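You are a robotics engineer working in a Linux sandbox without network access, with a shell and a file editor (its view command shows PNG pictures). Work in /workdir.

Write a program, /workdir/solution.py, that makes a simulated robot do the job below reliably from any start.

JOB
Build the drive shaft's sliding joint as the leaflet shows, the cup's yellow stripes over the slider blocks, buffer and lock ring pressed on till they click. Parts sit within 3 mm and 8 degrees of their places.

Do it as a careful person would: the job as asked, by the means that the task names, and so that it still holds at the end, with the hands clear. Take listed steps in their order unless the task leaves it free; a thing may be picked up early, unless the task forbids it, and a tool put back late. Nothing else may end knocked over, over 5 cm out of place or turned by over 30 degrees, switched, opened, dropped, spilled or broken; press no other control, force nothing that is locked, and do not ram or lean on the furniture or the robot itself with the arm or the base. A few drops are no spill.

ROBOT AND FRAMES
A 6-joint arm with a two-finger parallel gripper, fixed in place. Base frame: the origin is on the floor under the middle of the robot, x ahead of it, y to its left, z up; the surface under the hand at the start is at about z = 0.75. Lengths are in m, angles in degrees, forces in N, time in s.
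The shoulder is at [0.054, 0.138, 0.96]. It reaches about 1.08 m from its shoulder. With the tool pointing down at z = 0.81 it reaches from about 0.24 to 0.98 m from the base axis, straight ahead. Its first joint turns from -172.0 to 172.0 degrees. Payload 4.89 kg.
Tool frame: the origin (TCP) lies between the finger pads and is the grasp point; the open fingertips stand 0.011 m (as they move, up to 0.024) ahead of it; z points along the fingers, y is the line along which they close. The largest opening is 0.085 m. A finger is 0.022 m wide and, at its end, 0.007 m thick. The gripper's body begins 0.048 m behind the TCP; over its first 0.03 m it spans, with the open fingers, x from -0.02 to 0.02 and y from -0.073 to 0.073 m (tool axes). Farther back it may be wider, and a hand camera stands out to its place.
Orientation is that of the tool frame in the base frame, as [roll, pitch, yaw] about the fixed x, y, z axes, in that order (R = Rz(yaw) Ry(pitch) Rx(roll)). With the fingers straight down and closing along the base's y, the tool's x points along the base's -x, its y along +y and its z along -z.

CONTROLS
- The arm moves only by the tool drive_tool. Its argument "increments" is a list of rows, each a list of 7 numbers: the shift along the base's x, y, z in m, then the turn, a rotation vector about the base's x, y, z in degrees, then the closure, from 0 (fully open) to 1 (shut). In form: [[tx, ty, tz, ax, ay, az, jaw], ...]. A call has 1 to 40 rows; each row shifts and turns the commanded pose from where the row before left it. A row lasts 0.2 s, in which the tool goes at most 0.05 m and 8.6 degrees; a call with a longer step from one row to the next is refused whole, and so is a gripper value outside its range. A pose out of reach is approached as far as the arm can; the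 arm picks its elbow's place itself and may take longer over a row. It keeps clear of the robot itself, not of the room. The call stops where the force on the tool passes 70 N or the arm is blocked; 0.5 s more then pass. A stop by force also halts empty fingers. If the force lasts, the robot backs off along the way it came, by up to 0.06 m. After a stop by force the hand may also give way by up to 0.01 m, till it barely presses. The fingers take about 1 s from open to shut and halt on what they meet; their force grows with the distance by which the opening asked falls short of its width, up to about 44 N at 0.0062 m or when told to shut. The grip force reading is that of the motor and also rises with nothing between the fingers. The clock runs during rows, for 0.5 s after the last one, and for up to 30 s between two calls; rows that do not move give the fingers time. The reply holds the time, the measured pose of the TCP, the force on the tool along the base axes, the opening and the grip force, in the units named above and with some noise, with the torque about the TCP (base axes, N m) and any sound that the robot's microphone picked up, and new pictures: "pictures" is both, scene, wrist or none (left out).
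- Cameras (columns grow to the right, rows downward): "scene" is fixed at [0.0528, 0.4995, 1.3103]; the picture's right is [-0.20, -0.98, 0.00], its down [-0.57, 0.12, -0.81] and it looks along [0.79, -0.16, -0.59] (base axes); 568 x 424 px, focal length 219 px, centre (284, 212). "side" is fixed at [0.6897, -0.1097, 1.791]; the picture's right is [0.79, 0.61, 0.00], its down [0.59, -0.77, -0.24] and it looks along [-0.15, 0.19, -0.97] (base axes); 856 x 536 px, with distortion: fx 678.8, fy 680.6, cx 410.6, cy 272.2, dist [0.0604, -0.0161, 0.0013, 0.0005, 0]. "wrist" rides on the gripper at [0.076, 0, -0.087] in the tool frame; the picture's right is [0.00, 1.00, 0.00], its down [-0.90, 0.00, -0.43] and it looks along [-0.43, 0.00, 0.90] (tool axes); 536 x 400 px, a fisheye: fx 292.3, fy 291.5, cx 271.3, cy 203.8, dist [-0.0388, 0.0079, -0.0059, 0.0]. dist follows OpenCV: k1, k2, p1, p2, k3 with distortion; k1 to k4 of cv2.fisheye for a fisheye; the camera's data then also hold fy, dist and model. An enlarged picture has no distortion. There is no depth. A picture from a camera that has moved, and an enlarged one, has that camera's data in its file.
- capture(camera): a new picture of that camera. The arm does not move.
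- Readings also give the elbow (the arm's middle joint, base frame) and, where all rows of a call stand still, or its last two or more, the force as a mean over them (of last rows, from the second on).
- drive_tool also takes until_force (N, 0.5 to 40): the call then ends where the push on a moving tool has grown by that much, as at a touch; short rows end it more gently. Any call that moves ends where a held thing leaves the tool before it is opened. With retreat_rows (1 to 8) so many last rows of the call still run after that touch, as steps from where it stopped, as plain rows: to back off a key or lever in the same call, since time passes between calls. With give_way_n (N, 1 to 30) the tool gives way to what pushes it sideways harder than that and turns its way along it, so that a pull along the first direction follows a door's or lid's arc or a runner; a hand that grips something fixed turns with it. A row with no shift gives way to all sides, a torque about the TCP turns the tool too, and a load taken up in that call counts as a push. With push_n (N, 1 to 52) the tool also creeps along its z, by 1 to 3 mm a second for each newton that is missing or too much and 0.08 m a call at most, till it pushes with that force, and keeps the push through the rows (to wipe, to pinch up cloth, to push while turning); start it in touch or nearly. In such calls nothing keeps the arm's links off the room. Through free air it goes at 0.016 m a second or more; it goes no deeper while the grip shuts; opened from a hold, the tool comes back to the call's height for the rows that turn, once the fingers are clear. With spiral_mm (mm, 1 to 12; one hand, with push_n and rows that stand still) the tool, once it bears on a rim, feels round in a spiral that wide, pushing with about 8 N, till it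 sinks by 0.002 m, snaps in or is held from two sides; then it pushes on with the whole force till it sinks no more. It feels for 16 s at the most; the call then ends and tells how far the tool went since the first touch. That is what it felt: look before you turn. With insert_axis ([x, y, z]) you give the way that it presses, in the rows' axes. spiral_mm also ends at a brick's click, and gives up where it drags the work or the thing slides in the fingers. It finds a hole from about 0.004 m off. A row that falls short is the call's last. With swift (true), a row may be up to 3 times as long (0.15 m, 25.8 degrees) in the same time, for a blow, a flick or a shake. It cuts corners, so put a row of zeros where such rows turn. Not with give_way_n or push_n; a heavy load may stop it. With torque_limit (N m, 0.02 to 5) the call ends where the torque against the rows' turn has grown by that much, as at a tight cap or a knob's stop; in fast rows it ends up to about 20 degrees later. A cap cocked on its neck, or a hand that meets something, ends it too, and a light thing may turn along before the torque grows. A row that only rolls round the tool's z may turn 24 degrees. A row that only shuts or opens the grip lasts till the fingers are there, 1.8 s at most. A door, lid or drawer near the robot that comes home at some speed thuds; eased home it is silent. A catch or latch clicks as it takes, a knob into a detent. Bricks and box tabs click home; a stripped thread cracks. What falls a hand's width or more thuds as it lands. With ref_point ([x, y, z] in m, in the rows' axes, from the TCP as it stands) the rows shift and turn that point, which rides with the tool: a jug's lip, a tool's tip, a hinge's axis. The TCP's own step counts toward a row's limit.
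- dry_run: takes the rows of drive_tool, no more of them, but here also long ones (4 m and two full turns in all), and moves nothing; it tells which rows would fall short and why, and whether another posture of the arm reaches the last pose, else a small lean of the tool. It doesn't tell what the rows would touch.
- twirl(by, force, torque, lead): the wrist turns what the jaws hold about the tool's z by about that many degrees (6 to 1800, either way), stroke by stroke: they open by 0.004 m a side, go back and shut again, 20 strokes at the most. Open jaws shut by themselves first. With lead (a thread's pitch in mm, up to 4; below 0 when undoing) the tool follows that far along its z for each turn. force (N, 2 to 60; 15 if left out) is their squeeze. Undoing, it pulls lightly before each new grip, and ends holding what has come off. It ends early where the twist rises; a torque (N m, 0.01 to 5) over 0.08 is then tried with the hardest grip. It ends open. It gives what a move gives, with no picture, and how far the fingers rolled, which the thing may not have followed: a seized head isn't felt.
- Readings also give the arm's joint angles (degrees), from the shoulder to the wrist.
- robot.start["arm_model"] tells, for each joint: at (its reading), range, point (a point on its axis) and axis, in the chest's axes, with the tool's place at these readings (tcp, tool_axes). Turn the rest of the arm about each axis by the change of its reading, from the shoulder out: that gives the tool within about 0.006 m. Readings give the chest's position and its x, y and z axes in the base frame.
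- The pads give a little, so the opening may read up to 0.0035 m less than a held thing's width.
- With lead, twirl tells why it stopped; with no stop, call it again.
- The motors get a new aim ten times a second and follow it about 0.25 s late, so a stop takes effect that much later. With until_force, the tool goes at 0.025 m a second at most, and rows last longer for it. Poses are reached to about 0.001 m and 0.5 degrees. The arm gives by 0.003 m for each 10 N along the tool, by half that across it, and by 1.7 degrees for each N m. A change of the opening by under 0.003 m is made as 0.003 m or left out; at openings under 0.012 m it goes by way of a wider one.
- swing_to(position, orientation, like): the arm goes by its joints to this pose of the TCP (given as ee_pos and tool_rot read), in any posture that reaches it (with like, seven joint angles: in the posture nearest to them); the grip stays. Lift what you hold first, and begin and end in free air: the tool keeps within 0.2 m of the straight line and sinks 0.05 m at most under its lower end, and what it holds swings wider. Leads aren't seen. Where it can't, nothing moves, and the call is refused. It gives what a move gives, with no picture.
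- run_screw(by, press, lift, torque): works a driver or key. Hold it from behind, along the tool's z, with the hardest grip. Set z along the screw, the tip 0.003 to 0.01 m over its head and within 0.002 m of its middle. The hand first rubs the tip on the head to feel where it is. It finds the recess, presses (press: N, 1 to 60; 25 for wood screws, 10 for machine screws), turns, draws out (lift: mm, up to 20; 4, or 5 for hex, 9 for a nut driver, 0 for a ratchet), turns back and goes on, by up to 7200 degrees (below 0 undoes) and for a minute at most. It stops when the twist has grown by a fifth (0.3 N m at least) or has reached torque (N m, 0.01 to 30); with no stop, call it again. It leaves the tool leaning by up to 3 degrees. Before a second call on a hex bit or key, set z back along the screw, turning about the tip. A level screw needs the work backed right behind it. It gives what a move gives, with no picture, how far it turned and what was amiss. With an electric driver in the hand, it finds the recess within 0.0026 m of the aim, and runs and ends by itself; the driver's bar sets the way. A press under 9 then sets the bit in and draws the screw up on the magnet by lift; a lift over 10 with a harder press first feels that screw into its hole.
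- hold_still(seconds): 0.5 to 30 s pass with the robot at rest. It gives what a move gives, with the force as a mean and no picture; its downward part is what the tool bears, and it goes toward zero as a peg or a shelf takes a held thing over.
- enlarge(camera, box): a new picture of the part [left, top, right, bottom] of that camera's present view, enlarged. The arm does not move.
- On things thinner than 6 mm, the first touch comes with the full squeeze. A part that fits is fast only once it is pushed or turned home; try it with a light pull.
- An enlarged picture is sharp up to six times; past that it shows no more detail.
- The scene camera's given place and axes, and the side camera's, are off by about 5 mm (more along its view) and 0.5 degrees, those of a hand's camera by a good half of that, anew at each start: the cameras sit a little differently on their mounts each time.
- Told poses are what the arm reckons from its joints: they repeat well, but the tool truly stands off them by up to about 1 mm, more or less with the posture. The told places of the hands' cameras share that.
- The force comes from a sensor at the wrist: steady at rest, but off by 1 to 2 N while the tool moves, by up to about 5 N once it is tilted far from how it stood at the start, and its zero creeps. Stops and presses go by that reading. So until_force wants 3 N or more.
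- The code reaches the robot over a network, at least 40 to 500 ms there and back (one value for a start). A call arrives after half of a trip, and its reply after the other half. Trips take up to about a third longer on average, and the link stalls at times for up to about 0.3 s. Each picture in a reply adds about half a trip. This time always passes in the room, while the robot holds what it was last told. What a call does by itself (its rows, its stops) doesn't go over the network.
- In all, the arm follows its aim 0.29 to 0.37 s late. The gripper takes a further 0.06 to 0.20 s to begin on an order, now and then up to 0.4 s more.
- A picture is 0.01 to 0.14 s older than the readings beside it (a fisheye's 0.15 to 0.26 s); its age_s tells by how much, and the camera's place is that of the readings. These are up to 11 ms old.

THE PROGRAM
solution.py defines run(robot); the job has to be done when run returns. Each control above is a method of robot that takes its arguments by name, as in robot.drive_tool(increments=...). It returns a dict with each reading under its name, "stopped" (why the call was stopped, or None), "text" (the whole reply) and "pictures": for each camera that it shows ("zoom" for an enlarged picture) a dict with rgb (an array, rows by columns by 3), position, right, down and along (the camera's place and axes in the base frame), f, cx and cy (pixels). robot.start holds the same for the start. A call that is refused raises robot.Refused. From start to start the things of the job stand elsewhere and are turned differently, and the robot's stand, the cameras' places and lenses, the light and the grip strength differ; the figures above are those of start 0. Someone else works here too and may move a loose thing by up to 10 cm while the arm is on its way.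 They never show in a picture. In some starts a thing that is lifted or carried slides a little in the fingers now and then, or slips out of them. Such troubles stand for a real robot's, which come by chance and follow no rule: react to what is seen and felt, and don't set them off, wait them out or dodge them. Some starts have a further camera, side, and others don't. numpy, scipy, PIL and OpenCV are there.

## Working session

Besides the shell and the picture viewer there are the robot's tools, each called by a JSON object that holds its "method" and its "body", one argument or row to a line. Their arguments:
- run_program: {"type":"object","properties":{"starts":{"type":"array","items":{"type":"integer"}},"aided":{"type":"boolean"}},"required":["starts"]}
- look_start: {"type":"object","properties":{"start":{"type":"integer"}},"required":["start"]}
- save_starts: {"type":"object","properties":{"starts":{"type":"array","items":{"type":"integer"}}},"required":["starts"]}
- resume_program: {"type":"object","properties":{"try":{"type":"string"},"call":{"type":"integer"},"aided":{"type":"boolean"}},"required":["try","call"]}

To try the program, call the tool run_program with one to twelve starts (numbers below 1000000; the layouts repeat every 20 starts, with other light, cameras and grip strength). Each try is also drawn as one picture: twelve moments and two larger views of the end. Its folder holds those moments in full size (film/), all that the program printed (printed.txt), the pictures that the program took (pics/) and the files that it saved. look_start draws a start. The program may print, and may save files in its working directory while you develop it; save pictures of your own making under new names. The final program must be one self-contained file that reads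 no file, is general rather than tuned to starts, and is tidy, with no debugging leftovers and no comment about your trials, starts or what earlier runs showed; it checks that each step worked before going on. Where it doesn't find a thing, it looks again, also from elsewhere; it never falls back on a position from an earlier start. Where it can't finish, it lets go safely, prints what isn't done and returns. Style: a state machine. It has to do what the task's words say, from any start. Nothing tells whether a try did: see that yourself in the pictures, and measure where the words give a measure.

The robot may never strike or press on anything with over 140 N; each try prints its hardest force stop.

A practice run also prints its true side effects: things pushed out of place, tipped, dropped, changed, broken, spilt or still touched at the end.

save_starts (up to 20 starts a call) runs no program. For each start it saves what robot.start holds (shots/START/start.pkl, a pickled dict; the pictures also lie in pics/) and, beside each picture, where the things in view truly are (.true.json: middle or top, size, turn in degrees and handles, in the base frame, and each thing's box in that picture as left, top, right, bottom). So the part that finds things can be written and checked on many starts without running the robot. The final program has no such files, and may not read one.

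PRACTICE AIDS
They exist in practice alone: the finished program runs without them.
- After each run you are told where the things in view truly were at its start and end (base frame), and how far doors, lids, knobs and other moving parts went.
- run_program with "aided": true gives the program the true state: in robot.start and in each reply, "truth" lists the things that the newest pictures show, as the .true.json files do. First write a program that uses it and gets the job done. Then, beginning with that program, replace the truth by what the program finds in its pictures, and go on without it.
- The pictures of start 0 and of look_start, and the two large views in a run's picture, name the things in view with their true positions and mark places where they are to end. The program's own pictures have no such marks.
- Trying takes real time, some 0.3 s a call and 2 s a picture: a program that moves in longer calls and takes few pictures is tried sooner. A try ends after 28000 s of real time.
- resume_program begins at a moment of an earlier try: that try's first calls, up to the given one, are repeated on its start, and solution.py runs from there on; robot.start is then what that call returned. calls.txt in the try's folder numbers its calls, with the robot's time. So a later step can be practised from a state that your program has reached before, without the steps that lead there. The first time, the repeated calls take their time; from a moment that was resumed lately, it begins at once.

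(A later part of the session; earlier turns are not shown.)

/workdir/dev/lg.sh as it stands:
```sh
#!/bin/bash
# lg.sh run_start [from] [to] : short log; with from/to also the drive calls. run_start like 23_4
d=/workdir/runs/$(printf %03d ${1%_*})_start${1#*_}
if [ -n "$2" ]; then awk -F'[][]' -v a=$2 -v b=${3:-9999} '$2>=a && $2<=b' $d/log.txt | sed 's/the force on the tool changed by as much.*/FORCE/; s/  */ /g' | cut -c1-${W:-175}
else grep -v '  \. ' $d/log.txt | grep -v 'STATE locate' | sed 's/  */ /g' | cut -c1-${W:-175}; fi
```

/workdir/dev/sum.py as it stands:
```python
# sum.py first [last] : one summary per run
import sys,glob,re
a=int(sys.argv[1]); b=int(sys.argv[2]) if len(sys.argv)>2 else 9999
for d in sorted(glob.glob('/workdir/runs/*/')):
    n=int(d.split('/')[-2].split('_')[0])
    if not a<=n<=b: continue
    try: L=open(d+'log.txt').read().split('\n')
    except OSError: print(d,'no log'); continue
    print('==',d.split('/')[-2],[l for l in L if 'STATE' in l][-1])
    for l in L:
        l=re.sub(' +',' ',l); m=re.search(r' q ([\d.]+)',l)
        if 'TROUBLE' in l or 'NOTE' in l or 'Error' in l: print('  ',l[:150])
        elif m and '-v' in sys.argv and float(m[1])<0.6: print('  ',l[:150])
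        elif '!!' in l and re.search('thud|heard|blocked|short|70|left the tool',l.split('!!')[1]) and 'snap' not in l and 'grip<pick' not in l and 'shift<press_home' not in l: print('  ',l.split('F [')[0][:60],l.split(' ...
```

View /tmp/m.png

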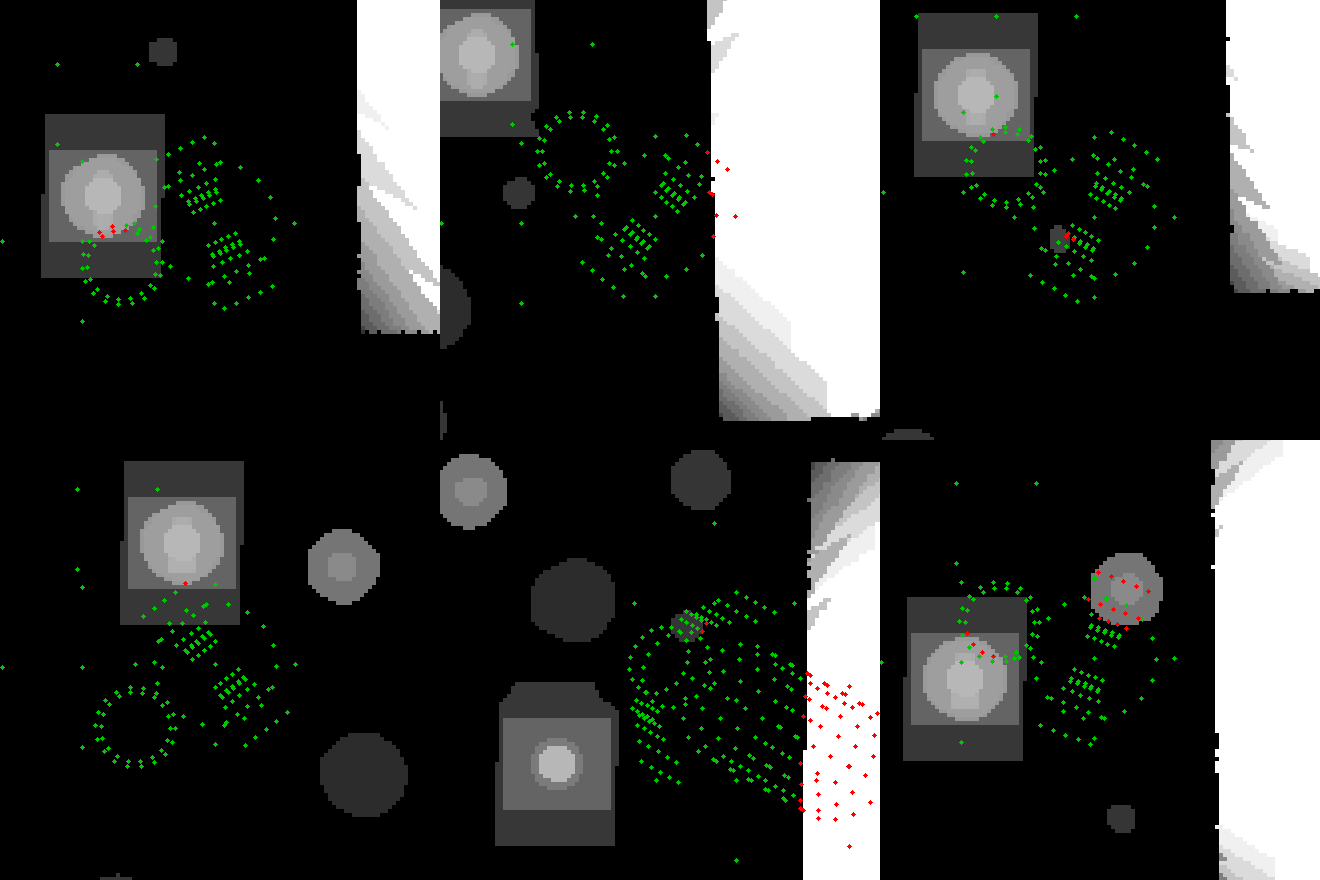

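{"method": "run_program", "body": {
  "starts": [9,11,14,16,7,15,17,0,1,3,4,5],
  "aided": true
}}

```text
start 9: the program ran to its end; ended at 933 s after 446 calls; force stops 0; side effects: none; picture: runs/034_start9/film.png
truly, at the start (base frame, m): rubber boot middle [0.451, 0.065, 0.775], turned 178.0 degrees; cross pin middle [0.531, 0.305, 0.765], turned -90.0 degrees; slider block middle [0.609, 0.119, 0.758], turned -39.0 degrees; slider block middle [0.661, 0.341, 0.758], turned -148.0 degrees; striped drive cup middle [0.7, 0.048, 0.79], turned 52.0 degrees; boot band middle [0.715, 0.204, 0.754], turned -170.0 degrees; stub bearing middle [0.511, -0.111, 0.756], turned 173.0 degrees; end buffer middle [0.663, -0.127, 0.756], turned 38.0 degrees; lock ring middle [0.635, -0.25, 0.764], turned -90.0 degrees; drive shaft leaflet middle [0.869, 0.03, 0.883], turned -90.0 degrees
truly, at the end (base frame, m): rubber boot middle [0.58, 0.03, 0.83], turned 168.0 degrees; cross pin middle [0.58, 0.027, 0.871], turned 90.0 degrees; slider block middle [0.609, 0.119, 0.758], turned -39.0 degrees; slider block middle [0.574, 0.131, 0.758], turned 65.0 degrees; striped drive cup middle [0.7, 0.048, 0.79], turned 52.0 degrees; boot band middle [0.715, 0.204, 0.754], turned -170.0 degrees; stub bearing middle [0.511, -0.111, 0.756], turned 173.0 degrees; end buffer middle [0.663, -0.127, 0.756], turned 38.0 degrees; lock ring middle [0.635, -0.25, 0.764], turned -90.0 degrees; drive shaft leaflet middle [0.869, 0.03, 0.883], turned -90.0 degrees
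Stopped: no good grip was had on the left slider block. Not fitted: left slider block, right slider block, buffer, cup, band, bearing, lock ring.

start 11: the program ran to its end; ended at 959 s after 444 calls; force stops 0; side effects: none; picture: runs/034_start11/film.png
truly, at the start (base frame, m): rubber boot middle [0.746, 0.288, 0.775], turned 127.0 degrees; cross pin middle [0.531, 0.255, 0.765], turned -90.0 degrees; slider block middle [0.629, 0.074, 0.758], turned 59.0 degrees; slider block middle [0.484, 0.119, 0.758], turned 74.0 degrees; striped drive cup middle [0.446, -0.167, 0.79], turned 112.0 degrees; boot band middle [0.482, 0.037, 0.754], turned 90.0 degrees; stub bearing middle [0.727, -0.097, 0.756], turned 87.0 degrees; end buffer middle [0.7, -0.017, 0.756], turned -135.0 degrees; lock ring middle [0.635, -0.3, 0.764], turned -90.0 degrees; drive shaft leaflet middle [0.869, -0.02, 0.883], turned -90.0 degrees
truly, at the end (base frame, m): rubber boot middle [0.58, -0.02, 0.83], turned 107.0 degrees; cross pin middle [0.58, -0.02, 0.871], turned 92.0 degrees; slider block middle [0.58, -0.004, 0.87], turned 90.0 degrees; striped drive cup middle [0.58, -0.02, 0.887], turned 92.0 degrees; boot band middle [0.58, -0.02, 0.851], turned -30.0 degrees; stub bearing middle [0.58, -0.02, 0.911], turned 98.0 degrees; end buffer middle [0.58, -0.02, 0.889], turned -142.0 degrees; lock ring middle [0.58, -0.02, 0.919], turned -61.0 degrees; drive shaft leaflet middle [0.869, -0.02, 0.883], turned -90.0 degrees
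The sliding joint is assembled.

start 14: the program ran to its end; ended at 834 s after 438 calls; force stops 0; side effects: none; picture: runs/034_start14/film.png
truly, at the start (base frame, m): rubber boot middle [0.665, 0.43, 0.775], turned -163.0 degrees; cross pin middle [0.581, 0.455, 0.765], turned -90.0 degrees; slider block middle [0.574, 0.318, 0.758], turned -170.0 degrees; slider block middle [0.534, 0.168, 0.758], turned -122.0 degrees; striped drive cup middle [0.692, 0.015, 0.79], turned 56.0 degrees; boot band middle [0.736, 0.191, 0.754], turned 67.0 degrees; stub bearing middle [0.475, 0.186, 0.756], turned -19.0 degrees; end buffer middle [0.73, -0.063, 0.756], turned -21.0 degrees; lock ring middle [0.685, -0.1, 0.764], turned -90.0 degrees
truly, at the end (base frame, m): rubber boot middle [0.629, 0.18, 0.83], turned 158.0 degrees; cross pin middle [0.63, 0.18, 0.871], turned 92.0 degrees; slider block middle [0.63, 0.164, 0.87], turned -90.0 degrees; slider block middle [0.629, 0.196, 0.87], turned 90.0 degrees; striped drive cup middle [0.63, 0.18, 0.887], turned 92.0 degrees; boot band middle [0.629, 0.18, 0.851], turned 3.0 degrees; stub bearing middle [0.63, 0.18, 0.911], turned -45.0 degrees; end buffer middle [0.63, 0.18, 0.889], turned -13.0 degrees; lock ring middle [0.63, 0.18, 0.919], turned -81.0 degrees; drive shaft leaflet middle [0.893, 0.085, 0.883], turned -89.0 degrees
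The sliding joint is assembled.

start 16: the program ran to its end; ended at 982 s after 419 calls; force stops 0; side effects: none; picture: runs/034_start16/film.png
truly, at the start (base frame, m): rubber boot middle [0.461, 0.196, 0.775], turned 130.0 degrees; cross pin middle [0.581, 0.405, 0.765], turned -90.0 degrees; slider block middle [0.732, 0.117, 0.758], turned 20.0 degrees; slider block middle [0.611, 0.266, 0.758], turned -132.0 degrees; striped drive cup middle [0.751, 0.063, 0.79], turned 98.0 degrees; boot band middle [0.422, 0.468, 0.754], turned -157.0 degrees; stub bearing middle [0.519, -0.145, 0.756], turned 149.0 degrees; end buffer middle [0.747, 0.235, 0.756], turned 59.0 degrees; lock ring middle [0.685, -0.15, 0.764], turned -90.0 degrees
truly, at the end (base frame, m): rubber boot middle [0.63, 0.13, 0.83], turned 99.0 degrees; cross pin middle [0.63, 0.13, 0.871], turned 91.0 degrees; slider block middle [0.631, 0.114, 0.87], turned 90.0 degrees; slider block middle [0.63, 0.146, 0.87], turned 90.0 degrees; striped drive cup middle [0.631, 0.13, 0.887], turned 91.0 degrees; boot band middle [0.63, 0.131, 0.851], turned 152.0 degrees; stub bearing middle [0.631, 0.13, 0.911], turned 169.0 degrees; end buffer middle [0.63, 0.13, 0.889], turned 38.0 degrees; lock ring middle [0.631, 0.13, 0.919], turned -80.0 degrees; drive shaft leaflet middle [0.914, 0.113, 0.883], turned -91.0 degrees
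The sliding joint is assembled.

start 7: the program ran to its end; ended at 929 s after 443 calls; force stops 0; side effects: none; picture: runs/034_start7/film.png
truly, at the start (base frame, m): rubber boot middle [0.572, 0.189, 0.775], turned 92.0 degrees; cross pin middle [0.531, 0.305, 0.765], turned -90.0 degrees; slider block middle [0.668, 0.048, 0.758], turned -25.0 degrees; slider block middle [0.619, 0.264, 0.758], turned -176.0 degrees; striped drive cup middle [0.312, -0.1, 0.79], turned 60.0 degrees; boot band middle [0.415, 0.037, 0.754], turned 67.0 degrees; stub bearing middle [0.633, -0.158, 0.756], turned -95.0 degrees; end buffer middle [0.626, -0.078, 0.756], turned -31.0 degrees; lock ring middle [0.635, -0.25, 0.764], turned -90.0 degrees; drive shaft leaflet middle [0.866, -0.08, 0.883], turned -90.0 degrees
truly, at the end (base frame, m): rubber boot middle [0.58, 0.03, 0.83], turned 75.0 degrees; cross pin middle [0.58, 0.026, 0.871], turned 88.0 degrees; slider block middle [0.592, 0.163, 0.758], turned -60.0 degrees; slider block middle [0.619, 0.264, 0.758], turned -176.0 degrees; striped drive cup middle [0.312, -0.1, 0.79], turned 60.0 degrees; boot band middle [0.415, 0.037, 0.754], turned 67.0 degrees; stub bearing middle [0.633, -0.158, 0.756], turned -95.0 degrees; end buffer middle [0.626, -0.078, 0.756], turned -31.0 degrees; lock ring middle [0.635, -0.25, 0.764], turned -90.0 degrees; drive shaft leaflet middle [0.866, -0.08, 0.883], turned -90.0 degrees
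Stopped: no good grip was had on the left slider block. Not fitted: left slider block, right slider block, buffer, cup, band, bearing, lock ring.

start 15: the program ran to its end; ended at 764 s after 389 calls; force stops 0; side effects: none; picture: runs/034_start15/film.png
truly, at the start (base frame, m): rubber boot middle [0.67, 0.008, 0.775], turned 60.0 degrees; cross pin middle [0.531, 0.255, 0.765], turned -90.0 degrees; slider block middle [0.717, 0.105, 0.758], turned 40.0 degrees; slider block middle [0.592, 0.298, 0.758], turned -52.0 degrees; striped drive cup middle [0.514, -0.411, 0.79], turned -78.0 degrees; boot band middle [0.542, 0.17, 0.754], turned -94.0 degrees; stub bearing middle [0.723, -0.357, 0.756], turned 136.0 degrees; end buffer middle [0.611, 0.084, 0.756], turned -41.0 degrees; lock ring middle [0.635, -0.3, 0.764], turned -90.0 degrees
truly, at the end (base frame, m): rubber boot middle [0.58, -0.019, 0.83], turned 79.0 degrees; cross pin middle [0.58, -0.02, 0.871], turned 92.0 degrees; slider block middle [0.579, -0.004, 0.87], turned -90.0 degrees; slider block middle [0.581, -0.036, 0.87], turned 91.0 degrees; striped drive cup middle [0.58, -0.019, 0.887], turned -88.0 degrees; boot band middle [0.58, -0.019, 0.851], turned -115.0 degrees; stub bearing middle [0.58, -0.019, 0.911], turned 166.0 degrees; end buffer middle [0.58, -0.02, 0.889], turned -52.0 degrees; lock ring middle [0.58, -0.019, 0.919], turned -60.0 degrees; drive shaft leaflet middle [0.851, 0.042, 0.883], turned -92.0 degrees
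The sliding joint is assembled.

start 17: the program ran to its end; ended at 795 s after 420 calls; force stops 0; side effects: none; picture: runs/034_start17/film.png
truly, at the start (base frame, m): rubber boot middle [0.543, 0.278, 0.775], turned -4.0 degrees; cross pin middle [0.629, 0.456, 0.765], turned -90.0 degrees; slider block middle [0.742, 0.288, 0.758], turned 165.0 degrees; slider block middle [0.773, 0.274, 0.758], turned 29.0 degrees; striped drive cup middle [0.737, 0.039, 0.79], turned -102.0 degrees; boot band middle [0.898, 0.501, 0.754], turned -67.0 degrees; stub bearing middle [0.63, -0.09, 0.756], turned -31.0 degrees; end buffer middle [0.781, -0.039, 0.756], turned -136.0 degrees; lock ring middle [0.735, -0.1, 0.764], turned -90.0 degrees
truly, at the end (base frame, m): rubber boot middle [0.68, 0.18, 0.83], turned -35.0 degrees; cross pin middle [0.68, 0.18, 0.871], turned 90.0 degrees; slider block middle [0.68, 0.164, 0.87], turned -90.0 degrees; slider block middle [0.68, 0.196, 0.87], turned 90.0 degrees; striped drive cup middle [0.681, 0.18, 0.887], turned -89.0 degrees; boot band middle [0.68, 0.18, 0.851], turned 131.0 degrees; stub bearing middle [0.681, 0.18, 0.911], turned -21.0 degrees; end buffer middle [0.68, 0.18, 0.889], turned -117.0 degrees; lock ring middle [0.681, 0.18, 0.919], turned -80.0 degrees; drive shaft leaflet middle [0.963, 0.115, 0.883], turned -91.0 degrees
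The sliding joint is assembled.

start 0: the program ran to its end; ended at 791 s after 398 calls; force stops 0; side effects: none; picture: runs/034_start0/film.png
truly, at the start (base frame, m): rubber boot middle [0.375, 0.139, 0.775], turned 18.0 degrees; cross pin middle [0.529, 0.357, 0.765], turned -89.0 degrees; slider block middle [0.638, 0.255, 0.758], turned 17.0 degrees; slider block middle [0.74, 0.083, 0.758], turned -155.0 degrees; striped drive cup middle [0.591, -0.082, 0.79], turned 2.0 degrees; boot band middle [0.645, 0.4, 0.754], turned -159.0 degrees; stub bearing middle [0.461, 0.02, 0.756], turned 88.0 degrees; end buffer middle [0.7, 0.197, 0.756], turned -51.0 degrees; lock ring middle [0.635, -0.2, 0.764], turned -90.0 degrees; drive shaft leaflet middle [0.869, 0.08, 0.883], turned -90.0 degrees
truly, at the end (base frame, m): rubber boot middle [0.58, 0.08, 0.83], turned -3.0 degrees; cross pin middle [0.58, 0.08, 0.871], turned 91.0 degrees; slider block middle [0.58, 0.096, 0.87], turned -90.0 degrees; slider block middle [0.58, 0.064, 0.87], turned -90.0 degrees; striped drive cup middle [0.58, 0.079, 0.887], turned 91.0 degrees; boot band middle [0.58, 0.08, 0.851], turned 171.0 degrees; stub bearing middle [0.58, 0.079, 0.911], turned 88.0 degrees; end buffer middle [0.58, 0.08, 0.889], turned -73.0 degrees; lock ring middle [0.58, 0.079, 0.919], turned -70.0 degrees; drive shaft leaflet middle [0.869, 0.08, 0.883], turned -90.0 degrees
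The sliding joint is assembled.

start 1: the program ran to its end; ended at 729 s after 365 calls; force stops 0; side effects: none; picture: runs/034_start1/film.png
truly, at the start (base frame, m): rubber boot middle [0.784, 0.519, 0.775], turned -80.0 degrees; cross pin middle [0.531, 0.455, 0.765], turned -90.0 degrees; slider block middle [0.527, 0.314, 0.758], turned -121.0 degrees; slider block middle [0.411, 0.442, 0.758], turned 44.0 degrees; striped drive cup middle [0.439, 0.187, 0.79], turned 29.0 degrees; boot band middle [0.697, 0.394, 0.754], turned -112.0 degrees; stub bearing middle [0.374, 0.042, 0.756], turned -79.0 degrees; end buffer middle [0.401, 0.305, 0.756], turned -132.0 degrees; lock ring middle [0.635, -0.1, 0.764], turned -90.0 degrees
truly, at the end (base frame, m): rubber boot middle [0.58, 0.18, 0.83], turned -120.0 degrees; cross pin middle [0.58, 0.18, 0.871], turned 91.0 degrees; slider block middle [0.58, 0.196, 0.87], turned 90.0 degrees; slider block middle [0.581, 0.164, 0.87], turned 90.0 degrees; striped drive cup middle [0.58, 0.18, 0.887], turned -89.0 degrees; boot band middle [0.58, 0.18, 0.851], turned 168.0 degrees; stub bearing middle [0.581, 0.18, 0.911], turned -89.0 degrees; end buffer middle [0.58, 0.18, 0.889], turned -169.0 degrees; lock ring middle [0.58, 0.18, 0.919], turned -80.0 degrees; drive shaft leaflet middle [0.869, 0.18, 0.883], turned -90.0 degrees
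The sliding joint is assembled.

start 3: the program ran to its end; ended at 710 s after 381 calls; force stops 0; side effects: none; picture: runs/034_start3/film.png
truly, at the start (base frame, m): rubber boot middle [0.53, 0.218, 0.775], turned 101.0 degrees; cross pin middle [0.531, 0.305, 0.765], turned -90.0 degrees; slider block middle [0.613, 0.144, 0.758], turned -23.0 degrees; slider block middle [0.662, 0.307, 0.758], turned 27.0 degrees; striped drive cup middle [0.662, -0.319, 0.79], turned 86.0 degrees; boot band middle [0.442, 0.333, 0.754], turned -5.0 degrees; stub bearing middle [0.647, -0.07, 0.756], turned 98.0 degrees; end buffer middle [0.514, -0.318, 0.756], turned 135.0 degrees; lock ring middle [0.635, -0.25, 0.764], turned -90.0 degrees; amber lens middle [0.505, 0.525, 0.776], turned -90.0 degrees
truly, at the end (base frame, m): rubber boot middle [0.58, 0.029, 0.83], turned 81.0 degrees; cross pin middle [0.58, 0.03, 0.871], turned 91.0 degrees; slider block middle [0.581, 0.014, 0.87], turned 90.0 degrees; slider block middle [0.579, 0.046, 0.87], turned -90.0 degrees; striped drive cup middle [0.58, 0.029, 0.887], turned 92.0 degrees; boot band middle [0.58, 0.029, 0.851], turned -45.0 degrees; stub bearing middle [0.58, 0.029, 0.911], turned 108.0 degrees; end buffer middle [0.58, 0.03, 0.889], turned 175.0 degrees; lock ring middle [0.58, 0.029, 0.919], turned -70.0 degrees; drive shaft leaflet middle [0.809, -0.004, 0.883], turned -93.0 degrees
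The sliding joint is assembled.

start 4: the program ran to its end; ended at 801 s after 379 calls; force stops 0; side effects: none; picture: runs/034_start4/film.png
truly, at the start (base frame, m): rubber boot middle [0.709, 0.029, 0.775], turned 100.0 degrees; cross pin middle [0.531, 0.305, 0.765], turned -90.0 degrees; slider block middle [0.436, 0.222, 0.758], turned -79.0 degrees; slider block middle [0.334, 0.281, 0.758], turned -5.0 degrees; striped drive cup middle [0.59, -0.379, 0.79], turned 169.0 degrees; boot band middle [0.581, 0.169, 0.754], turned 142.0 degrees; stub bearing middle [0.516, -0.126, 0.756], turned 160.0 degrees; end buffer middle [0.488, 0.044, 0.756], turned -90.0 degrees; lock ring middle [0.635, -0.25, 0.764], turned -90.0 degrees
truly, at the end (base frame, m): rubber boot middle [0.58, 0.03, 0.83], turned 90.0 degrees; cross pin middle [0.58, 0.03, 0.871], turned 92.0 degrees; slider block middle [0.58, 0.046, 0.87], turned 90.0 degrees; slider block middle [0.581, 0.014, 0.87], turned 90.0 degrees; striped drive cup middle [0.58, 0.031, 0.887], turned -89.0 degrees; boot band middle [0.58, 0.03, 0.851], turned 122.0 degrees; stub bearing middle [0.581, 0.031, 0.911], turned 180.0 degrees; end buffer middle [0.58, 0.03, 0.889], turned -101.0 degrees; lock ring middle [0.58, 0.031, 0.919], turned -70.0 degrees; drive shaft leaflet middle [0.866, 0.036, 0.883], turned -91.0 degrees
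The sliding joint is assembled.

start 5: the program ran to its end; ended at 760 s after 415 calls; force stops 0; side effects: none; picture: runs/034_start5/film.png
truly, at the start (base frame, m): rubber boot middle [0.842, 0.36, 0.775], turned -29.0 degrees; cross pin middle [0.681, 0.255, 0.765], turned -90.0 degrees; slider block middle [0.836, 0.187, 0.758], turned 116.0 degrees; slider block middle [0.617, 0.027, 0.758], turned 93.0 degrees; striped drive cup middle [0.639, -0.151, 0.79], turned 58.0 degrees; boot band middle [0.846, -0.038, 0.754], turned 33.0 degrees; stub bearing middle [0.651, -0.233, 0.756], turned 67.0 degrees; end buffer middle [0.881, -0.194, 0.756], turned -150.0 degrees; lock ring middle [0.785, -0.3, 0.764], turned -90.0 degrees
truly, at the end (base frame, m): rubber boot middle [0.73, -0.02, 0.83], turned -50.0 degrees; cross pin middle [0.73, -0.02, 0.871], turned 91.0 degrees; slider block middle [0.729, -0.004, 0.87], turned 89.0 degrees; slider block middle [0.73, -0.036, 0.87], turned -91.0 degrees; striped drive cup middle [0.729, -0.02, 0.887], turned 90.0 degrees; boot band middle [0.73, -0.02, 0.851], turned 123.0 degrees; stub bearing middle [0.73, -0.02, 0.911], turned 87.0 degrees; end buffer middle [0.73, -0.02, 0.889], turned -146.0 degrees; lock ring middle [0.729, -0.02, 0.919], turned -69.0 degrees; drive shaft leaflet middle [1.019, -0.02, 0.883], turned -90.0 degrees
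The sliding joint is assembled.
```

```bash
cd /workdir; for s in 9 7; do echo == $s; W=150 dev/lg.sh 34_$s | sed -n '/STATE approach left/,$p' | grep -v 'block_exam\|block_conf\|STATE approach\|STATE recover\|TRUTH\|STATE pick' | head -42; done
```

```text
== 9
[160] fit o045_block_meas q 0.78 p [661.8 340.4 758.4] moved [0.1 0.1 0. ] rot [ 0. 0. -0.] err [-0.2, -0.6, -0.6] yaw -147 tilt 0
[160] STATE hang_block left slider block t331 cpu20
[162] fit o046_block_meas q 0.83 p [581. 29.5 905. ] moved [-0. 0.1 0. ] rot [ 0. -0. -0.] err [0.0, -0.5, -0.0] yaw 90 tilt 0
[166] fit o047_block_meas q 0.79 p [580.9 29.9 904.7] moved [0.4 0. 0. ] rot [ 0. -0. -0.] err [-0.1, -0.1, -0.3] yaw 90 tilt 0
[174] TROUBLE Setback the left slider block missed the pin
[176] STATE set_down left slider block t366 cpu20
[198] fit o054_block_meas q 0.78 p [568.2 161.6 758.3] moved [-0. 0. 0.] rot [ 0. -0. -0.] err [0.2, -0.4, -0.7] yaw -150 tilt 0
[198] STATE hang_block left slider block t410 cpu22
[200] fit o055_block_meas q 0.79 p [579.1 29.1 904.2] moved [-0. 0. 0.] rot [ 0. -0. -0.] err [0.1, 0.1, 0.2] yaw 90 tilt 0
[204] fit o056_block_meas q 0.83 p [579.4 29. 904.7] moved [0.1 0. 0. ] rot [ 0. -0. -0.] err [0.4, -0.0, -0.3] yaw 90 tilt 0
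[213] TROUBLE Setback the left slider block missed the pin
[215] STATE set_down left slider block t446 cpu23
[237] fit o063_block_meas q 0.67 p [567.7 161.8 758.6] moved [0. 0.1 0. ] rot [-0. 0.1 0. ] err [0.7, -0.2, -0.4] yaw -150 tilt 0
[237] STATE hang_block left slider block t493 cpu24
[239] fit o064_block_meas q 0.83 p [580.4 30. 905. ] moved [0.1 0. 0. ] rot [-0. -0. 0.] err [0.4, -0.0, -0.0] yaw -90 tilt 0
[243] fit o065_block_meas q 0.87 p [580.6 30.1 904.6] moved [0.2 0. 0. ] rot [-0. -0. 0.] err [0.6, 0.1, -0.4] yaw -90 tilt 0
[251] TROUBLE Setback the left slider block missed the pin
[253] STATE set_down left slider block t526 cpu25
[275] fit o072_block_meas q 0.78 p [567.3 161.7 758.4] moved [-0.1 0.1 0. ] rot [ 0. -0. -0.] err [0.3, -0.3, 0.4] yaw 30 tilt 0
[275] STATE hang_block left slider block t571 cpu26
[277] fit o073_block_meas q 0.79 p [579.4 29.7 905.6] moved [-0. 0. 0.] rot [-0. -0. 0.] err [0.4, -0.3, -0.4] yaw -90 tilt 0
[281] fit o074_block_meas q 0.76 p [579.4 30. 904.5] moved [0.2 0. 0. ] rot [-0. 0. 0.] err [0.4, 0.0, -0.5] yaw -90 tilt 0
[288] TROUBLE Setback the left slider block missed the pin
[290] STATE set_down left slider block t603 cpu27
[312] fit o081_block_meas q 0.74 p [568. 161.2 758.6] moved [-0. 0.1 0. ] rot [-0. 0. 0.] err [0.0, -0.8, 0.6] yaw 30 tilt 0
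[312] STATE hang_block left slider block t650 cpu29
[314] fit o082_block_meas q 0.83 p [578.9 30.2 904.7] moved [-0. 0. 0.] rot [-0. -0. 0.] err [-0.1, -0.8, -0.3] yaw 89 tilt 0
[318] fit o083_block_meas q 0.85 p [578.9 30.3 904.8] moved [0. 0. 0.] rot [-0. -0. -0.] err [-0.1, -0.7, -0.2] yaw 89 tilt 0
[325] TROUBLE Setback the left slider block missed the pin
[327] STATE set_down left slider block t682 cpu29
[348] fit o090_block_meas q 0.78 p [568.5 160.9 758.3] moved [-0.2 -0. 0. ] rot [-0. -0. 0.] err [0.5, -0.1, 0.3] yaw -150 tilt 0
[348] STATE hang_block left slider block t725 cpu31
[350] fit o091_block_meas q 0.71 p [580.2 31.6 904.8] moved [ 0.7 0. -0. ] rot [ 0. 0. -0.] err [0.2, 0.6, 0.8] yaw 90 tilt 0
[350] fit o092_block_meas q 0.87 p [580.2 30.4 903. ] moved [-0.5 0. 1.8] rot [ 0. 0.1 -0. ] err [0.2, -0.6, -1.0] yaw 90 tilt 0
[350] TROUBLE Setback the left slider block does not sit well in the fingers
[352] STATE set_down left slider block t735 cpu31
[376] fit o099_block_meas q 0.83 p [567.1 163.1 758.6] moved [-0.1 0. 0. ] rot [-0. 0.1 0. ] err [0.1, -0.9, -0.4] yaw -149 tilt 0
[376] STATE hang_block left slider block t785 cpu33
[378] fit o100_block_meas q 0.86 p [579.9 29.5 905.2] moved [0. 0. 0.] rot [ 0. -0. -0.] err [-0.1, -0.5, 0.2] yaw -90 tilt 0
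[382] fit o101_block_meas q 0.83 p [579.8 30.1 904.5] moved [0.2 0.1 0. ] rot [ 0. -0. 0.] err [-0.2, 0.1, 0.5] yaw -90 tilt 0
[389] TROUBLE Setback the left slider block missed the pin
[391] STATE set_down left slider block t817 cpu34
== 7
[136] STATE set_down left slider block t289 cpu16
[158] fit o039_block_meas q 0.87 p [663. 162.1 758.9] moved [-0. 0. 0.] rot [-0. -0. 0.] err [0.0, 0.1, -0.1] yaw -60 tilt 0
[158] STATE hang_block left slider block t332 cpu18
[160] fit o040_block_meas q 0.82 p [579.7 31.2 904.8] moved [0. 0.1 0. ] rot [ 0. -0. 0.] err [-0.3, 0.2, 0.8] yaw -90 tilt 0
[164] fit o041_block_meas q 0.82 p [579.9 31.1 904.9] moved [-0.1 0.1 0. ] rot [-0. -0. 0.] err [-0.1, 0.1, -0.1] yaw -90 tilt 0
[174] TROUBLE Setback the left slider block missed the pin
[176] STATE set_down left slider block t369 cpu18
[200] fit o048_block_meas q 0.83 p [591.7 162.2 758.7] moved [-0.3 0.1 0. ] rot [-0. -0. -0.] err [0.7, 1.2, -0.3] yaw 30 tilt 0
[200] STATE hang_block left slider block t416 cpu20
[202] fit o049_block_meas q 0.87 p [579.6 31.2 905.4] moved [-0. 0.1 0. ] rot [ 0. -0. -0.] err [-0.4, 0.2, 0.4] yaw -89 tilt 0
[206] fit o050_block_meas q 0.85 p [579.8 31.4 904.4] moved [0.4 0. 0. ] rot [-0. -0. 0.] err [-0.2, 0.4, 0.4] yaw -89 tilt 0
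[215] TROUBLE Setback the left slider block missed the pin
[217] STATE set_down left slider block t451 cpu20
[239] fit o057_block_meas q 0.74 p [589.9 163.6 759. ] moved [-0.2 0.1 0. ] rot [-0. 0. -0.] err [-0.1, 0.6, 1.0] yaw 30 tilt 0
[239] STATE hang_block left slider block t499 cpu22
[241] fit o058_block_meas q 0.86 p [579.6 30.8 904.7] moved [0.1 0. 0. ] rot [ 0. -0. -0.] err [-0.4, 0.8, 0.7] yaw 90 tilt 0
[245] fit o059_block_meas q 0.86 p [579.5 30.8 905.1] moved [0.1 0. 0. ] rot [ 0. -0. -0.] err [-0.5, 0.8, 0.1] yaw 90 tilt 0
[255] TROUBLE Setback the left slider block missed the pin
[257] STATE set_down left slider block t535 cpu22
[279] fit o066_block_meas q 0.85 p [590.9 163.9 758.6] moved [-0.2 0.1 0. ] rot [ 0. -0. -0.] err [-0.1, 0.9, -0.4] yaw -150 tilt 0
[279] STATE hang_block left slider block t579 cpu24
[281] fit o067_block_meas q 0.88 p [578.9 31.3 905.1] moved [-0. 0.1 0. ] rot [ 0. -0. -0.] err [-0.1, 0.3, 0.1] yaw 90 tilt 0
[285] fit o068_block_meas q 0.83 p [578.9 31.4 904.9] moved [0.1 0.1 0. ] rot [-0. -0. 0.] err [-0.1, 0.4, -0.1] yaw 90 tilt 0
[292] TROUBLE Setback the left slider block missed the pin
[294] STATE set_down left slider block t611 cpu24
[318] fit o075_block_meas q 0.73 p [592. 162.4 759.1] moved [0.3 0.1 0. ] rot [ 0. 0. -0.] err [0.0, 0.4, 1.1] yaw -150 tilt 0
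[318] STATE hang_block left slider block t662 cpu26
[320] fit o076_block_meas q 0.82 p [579.6 30.8 906. ] moved [0.1 0.1 0. ] rot [ 0. -0.1 0. ] err [-0.4, 0.8, 1.0] yaw -90 tilt 0
[324] fit o077_block_meas q 0.81 p [579.6 30.7 905.2] moved [0. 0.1 0. ] rot [ 0. -0. 0.] err [-0.4, 0.7, 0.2] yaw -90 tilt 0
[334] TROUBLE Setback the left slider block missed the pin
[336] STATE set_down left slider block t699 cpu27
[357] fit o084_block_meas q 0.82 p [591.1 163.4 758.7] moved [0.1 0.1 0. ] rot [-0. -0. 0.] err [0.1, 0.4, -0.3] yaw 30 tilt 0
[357] STATE hang_block left slider block t742 cpu29
[359] fit o085_block_meas q 0.87 p [579.2 30.5 905.7] moved [-0. 0.1 0. ] rot [ 0. -0. 0.] err [0.2, 0.5, 0.7] yaw -90 tilt 0
[363] fit o086_block_meas q 0.69 p [579.5 30.8 905.4] moved [0.3 0. 0. ] rot [-0. 0. 0.] err [0.5, 0.8, 0.4] yaw -90 tilt 0
[370] TROUBLE Setback the left slider block missed the pin
[372] STATE set_down left slider block t774 cpu29
[394] fit o093_block_meas q 0.86 p [591.8 161.7 758.9] moved [-0.1 0.1 0. ] rot [-0. 0. -0.] err [-0.2, -0.3, -0.1] yaw 30 tilt 0
[394] STATE hang_block left slider block t822 cpu31
[396] fit o094_block_meas q 0.90 p [579.2 29.3 905.4] moved [0.1 0.1 0. ] rot [ 0. -0. -0.] err [0.2, 0.3, 0.4] yaw 89 tilt 0
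[400] fit o095_block_meas q 0.81 p [579.2 29.5 905.2] moved [0.1 0. 0. ] rot [ 0. -0. -0.] err [0.2, 0.5, 0.2] yaw 89 tilt 0
[407] TROUBLE Setback the left slider block missed the pin
```

```bash
cd /workdir && for a in "34_9 166 176" "34_9 204 213" "34_7 164 174"; do W=150 dev/lg.sh $a | grep -v fit | sed 's/\[[-0-9., ]*\] F/F/'; echo; done; W=200 dev/lg.sh 34_9 | grep 'pin_find\|TRUTH' | head -5;  W=200 dev/lg.sh 34_7 | grep 'pin_find\|TRUTH' | head -5; python3 dev/sum.py 34
```

```text
[167] . follow<move<hang_block [ -0. 32. 142.] F [0.7 0.9 0.3] w16.7 g36 
[168] . follow<move<place<hang_block [ 0.4 28.4 141.9] F [0.7 0.6 0.2] w16.7 g36 
[169] . shift<place<hang_block [ -0.3 27.5 140.9] F [ 1. 0.8 -0.1] w16.7 g35 
[170] . shift<hang_block [ 0.3 21.3 140.5] F [0.3 0.8 0.3] w16.7 g36 
[171] . shift<hang_block [ 0.7 21.3 140.2] F [-1.4 2.6 10.3] w16.7 g35 
[172] . hang_block [ -0. 26. 134.] F [ 0.3 -0.2 0.4] w16.7 g36 
[173] . shift<hang_block [ 2.4 25.7 135.2] F [-0.1 -0.2 0.1] w16.7 g35 
[174] . shift<back_off<hang_block [ 2.2 37.7 135. ] F [ 0.6 -0.1 0.4] w16.7 g36 
[174] TROUBLE Setback the left slider block missed the pin
[174] TRUTH [('boot', [0, 0, 80], 168.0, 0), ('pin', [0, -3, 121], 90.0, 11), ('block', [2, 33, 117], 90.0, 1)]
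[174] STATE recover left slider block t364 cpu20
[175] . rest<recover [ 2.2 37.7 135. ] F [ 0.6 -0.2 0.3] w16.7 g36 
[176] . shift<back_off<recover [ 2.2 37.9 140.3] F [ 0.7 -0.1 -0. ] w16.7 g35 
[176] STATE set_down left slider block t366 cpu20

[205] . follow<move<hang_block [ -0.1 31.3 142. ] F [0.9 0.8 0.1] w16.7 g38 
[206] . follow<move<place<hang_block [ -0.2 27.7 142. ] F [1.1 1. 0.2] w16.7 g38 
[207] . shift<place<hang_block [ 0.1 26.1 141.9] F [0.8 1.1 0.2] w16.7 g38 
[208] . shift<place<hang_block [ -0.1 27.4 141.8] F [ 0.9 1. -0.1] w16.7 g38 
[209] . shift<hang_block [ -0.2 21.4 141.7] F [ 0.8 1.4 -0.1] w16.7 g38 
[210] . shift<hang_block [ -0. 21.3 137.2] F [0.8 0.9 0.1] w16.7 g38 
[211] . hang_block [ -0. 26.5 135.7] F [ 0.6 0.1 -0.1] w16.7 g38 
[212] . shift<hang_block [ 1.9 26.2 136.7] F [0.5 0.4 0.7] w16.7 g37 
[213] . shift<back_off<hang_block [ 2.1 38. 136.6] F [0.8 0. 0.4] w16.7 g38 
[213] TROUBLE Setback the left slider block missed the pin
[213] TRUTH [('boot', [0, 0, 80], 168.0, 0), ('pin', [0, -3, 121], 90.0, 11), ('block', [2, 34, 119], 90.0, 0)]
[213] STATE recover left slider block t443 cpu23

[165] . follow<move<hang_block [ 0.4 31.7 142.2] F [-0.2 0. -1.8] w16.8 g42 
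[166] . follow<move<place<hang_block [ 0.6 27. 141.2] F [-0.3 0.2 -2.4] w16.8 g42 
[167] . shift<place<hang_block [ -0.7 27.6 142.1] F [-0.2 0. -2.4] w16.8 g41 
[168] . shift<place<hang_block [ 0.7 27.1 142.1] F [ 0.1 -0.2 -2.4] w16.8 g42 
[169] . shift<place<hang_block [ -0.6 27.4 142. ] F [-0.3 -0.2 -2.5] w16.8 g42 
[170] . shift<hang_block [ -0.6 21.4 142. ] F [-0.2 -0. -2.1] w16.8 g41 
[171] . shift<hang_block [ -0.6 21.7 139.6] F [-0.8 0.1 0.7] w16.8 g42 
[172] . hang_block [ -0.4 26.3 137.5] F [ 0.4 -0.9 2.7] w16.8 g42 
[173] . shift<hang_block [ 1.5 26.7 137.4] F [-1.1 0.1 0.1] w16.8 g42 
[174] . shift<back_off<hang_block [ 2.1 37.9 137.5] F [ 0.4 -0.1 -0.4] w16.8 g42 
[174] TROUBLE Setback the left slider block missed the pin
[174] TRUTH [('boot', [0, -1, 79], 75.0, 0), ('pin', [0, -1, 120], 88.0, 11), ('block', [2, 33, 119], -90.0, 0)]
[174] STATE recover left slider block t366 cpu18

[93] TRUTH [('boot', [0, 0, 80], 168.0, 0)]
[151] fit o041_pin_find q 0.83 p [580.1 31.9 870.9] moved [0.1 2.1 0.2] rot [0.2 0. 0.6] err [0.1, -0.1, -0.1] yaw 90 tilt 11
[151] TRUTH [('boot', [0, 0, 80], 168.0, 0), ('pin', [0, 2, 121], 90.0, 11)]
[174] TRUTH [('boot', [0, 0, 80], 168.0, 0), ('pin', [0, -3, 121], 90.0, 11), ('block', [2, 33, 117], 90.0, 1)]
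[213] TRUTH [('boot', [0, 0, 80], 168.0, 0), ('pin', [0, -3, 121], 90.0, 11), ('block', [2, 34, 119], 90.0, 0)]
[103] TRUTH [('boot', [0, -1, 79], 75.0, 0)]
[128] fit o029_pin_find q 0.76 p [579.5 32.6 871.3] moved [-0.4 1.9 0.1] rot [0.1 0. 0. ] err [-0.5, 0.6, 0.3] yaw 90 tilt 11
[128] TRUTH [('boot', [0, -1, 79], 75.0, 0), ('pin', [0, 1, 120], 90.0, 11)]
[174] TRUTH [('boot', [0, -1, 79], 75.0, 0), ('pin', [0, -1, 120], 88.0, 11), ('block', [2, 33, 119], -90.0, 0)]
[215] TRUTH [('boot', [0, -1, 79], 75.0, 0), ('pin', [0, -3, 120], 88.0, 11), ('block', [2, 34, 118], -90.0, 0)]
== 034_start0 [397] STATE finish  t788 cpu27
   [247] . shift<unload<press_home [ -0.5 0. 168.9] [-179.7, 0.  stopped in row 4: the held thing left the tool; the commanded pose is now the m
   [256] NOTE blocks [ -0.6 16. 120.3] [ 0.2 -16.1 120.6] rolls 0.5 -0.7 line 91.3
== 034_start1 [364] STATE finish  t726 cpu26
   [227] NOTE blocks [ -0.3 16.1 120.3] [ 0.5 -16. 120.6] rolls -0.7 -0.7 line 91.5
== 034_start11 [443] STATE finish  t955 cpu33
   [202] TROUBLE Setback the buffer has moved
   [250] NOTE blocks [ -0.7 16.1 120.4] [ 0.7 -16.6 120.5] rolls -0.6 -0.3 line 92.5
   [262] . follow<travel<seat_cup [-104.2 -115.8 75.6] [-179.3,  stopped in row 7: the held thing left the tool; the commanded pose is now the m
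   [262] TROUBLE Setback the arm was stopped: stopped in row 7: the held thing left the tool; the commanded pose is now the measured one
   [336] . follow<travel<seat_part [140.6 -73.4 133.3] [179.7,   stopped in row 8: the held thing left the tool; the commanded pose is now the m
   [336] TROUBLE Setback the arm was stopped: stopped in row 8: the held thing left the tool; the commanded pose is now the measured one
   [353] . follow<travel<seat_part [130. -66.1 77.9] [180.0, 18  stopped in row 6: the held thing left the tool; the commanded pose is now the m
   [353] TROUBLE Setback the arm was stopped: stopped in row 6: the held thing left the tool; the commanded pose is now the measured one
== 034_start14 [437] STATE finish  t831 cpu29
   [235] NOTE blocks [ -0.6 16.2 120.3] [ 0.8 -16. 120.4] rolls -0.1 0.8 line 92.6
   [334] . follow<travel<seat_part [-87.6 2.9 127.6] [179.8, 0.  stopped in row 15: the held thing left the tool; the commanded pose is now the 
   [334] TROUBLE Setback the arm was stopped: stopped in row 15: the held thing left the tool; the commanded pose is now the measured one
== 034_start15 [388] STATE finish  t761 cpu27
   [237] . shift<unload<press_home [ -1.3 -0.4 168.8] [-179.8,   stopped in row 6: the held thing left the tool; the commanded pose is now the m
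   [246] NOTE blocks [ -0.7 15.9 120.6] [ 0.4 -16.2 120.6] rolls -1.0 -1.3 line 91.9
== 034_start16 [418] STATE finish  t978 cpu29
   [253] NOTE blocks [ -0.4 16. 120.4] [ 0.4 -16.1 120.4] rolls -0.2 -1.4 line 91.5
== 034_start17 [419] STATE finish  t792 cpu28
   [105] . follow<travel<insert_pin [-31.2 195.2 55. ] [-179.9,  stopped in row 11: the held thing left the tool; the commanded pose is now the 
   [105] TROUBLE Setback the arm was stopped: stopped in row 11: the held thing left the tool; the commanded pose is now the measured one
   [273] NOTE blocks [ -0.3 16.2 120.6] [ 0.3 -16. 120.3] rolls 0.3 -1.2 line 91.0
== 034_start3 [380] STATE finish  t708 cpu25
   [226] . shift<unload<press_home [ -0.2 -0.3 169.2] [180.0, 0  stopped in row 5: the held thing left the tool; the commanded pose is now the m
   [235] NOTE blocks [ -0.5 16. 120.5] [ 0.3 -16.2 120.3] rolls 0.3 0.7 line 91.6
== 034_start4 [378] STATE finish  t798 cpu25
   [74] TROUBLE Setback the boot has moved
   [234] . shift<unload<press_home [ -0.3 1. 168.8] [180.0, 0.1  stopped in row 6: the held thing left the tool; the commanded pose is now the m
   [243] NOTE blocks [ -0.6 16.2 120.5] [ 0.5 -16. 120.4] rolls 0.3 0.2 line 91.8
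== 034_start5 [414] STATE finish  t758 cpu27
   [202] TROUBLE Setback the buffer does not sit well in the fingers
   [260] NOTE blocks [ -0.7 16. 120.4] [ 0.4 -16.2 120.8] rolls 0.5 -1.5 line 92.0
== 034_start7 [442] STATE give_up left slider block t925 cpu34
   [72] TROUBLE Setback the boot is not where it was
   [174] TROUBLE Setback the left slider block missed the pin
   [215] TROUBLE Setback the left slider block missed the pin
   [255] TROUBLE Setback the left slider block missed the pin
   [292] TROUBLE Setback the left slider block missed the pin
   [334] TROUBLE Setback the left slider block missed the pin
   [370] TROUBLE Setback the left slider block missed the pin
   [407] TROUBLE Setback the left slider block missed the pin
   [442] TROUBLE Impasse no good grip was had on the left slider block
== 034_start9 [445] STATE give_up left slider block t929 cpu38
   [104] . follow<travel<insert_pin [-29.5 191.1 52. ] [179.9,   stopped in row 12: the held thing left the tool; the commanded pose is now the 
   [104] TROUBLE Setback the arm was stopped: stopped in row 12: the held thing left the tool; the commanded pose is now the measured one
   [122] . follow<travel<insert_pin [-26.1 173.1 47.2] [179.9,   stopped in row 9: the held thing left the tool; the commanded pose is now the m
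   [122] TROUBLE Setback the arm was stopped: stopped in row 9: the held thing left the tool; the commanded pose is now the measured one
   [174] TROUBLE Setback the left slider block missed the pin
   [213] TROUBLE Setback the left slider block missed the pin
   [251] TROUBLE Setback the left slider block missed the pin
   [288] TROUBLE Setback the left slider block missed the pin
   [325] TROUBLE Setback the left slider block missed the pin
   [350] TROUBLE Setback the left slider block does not sit well in the fingers
   [389] TROUBLE Setback the left slider block missed the pin
   [438] . follow<travel<hang_block [ -6.9 88.4 118.4] [-179.8,  stopped in row 15: the held thing left the tool; the commanded pose is now the 
   [438] TROUBLE Setback the arm was stopped: stopped in row 15: the held thing left the tool; the commanded pose is now the measured one
   [445] TROUBLE Impasse no good grip was had on the left slider block
```

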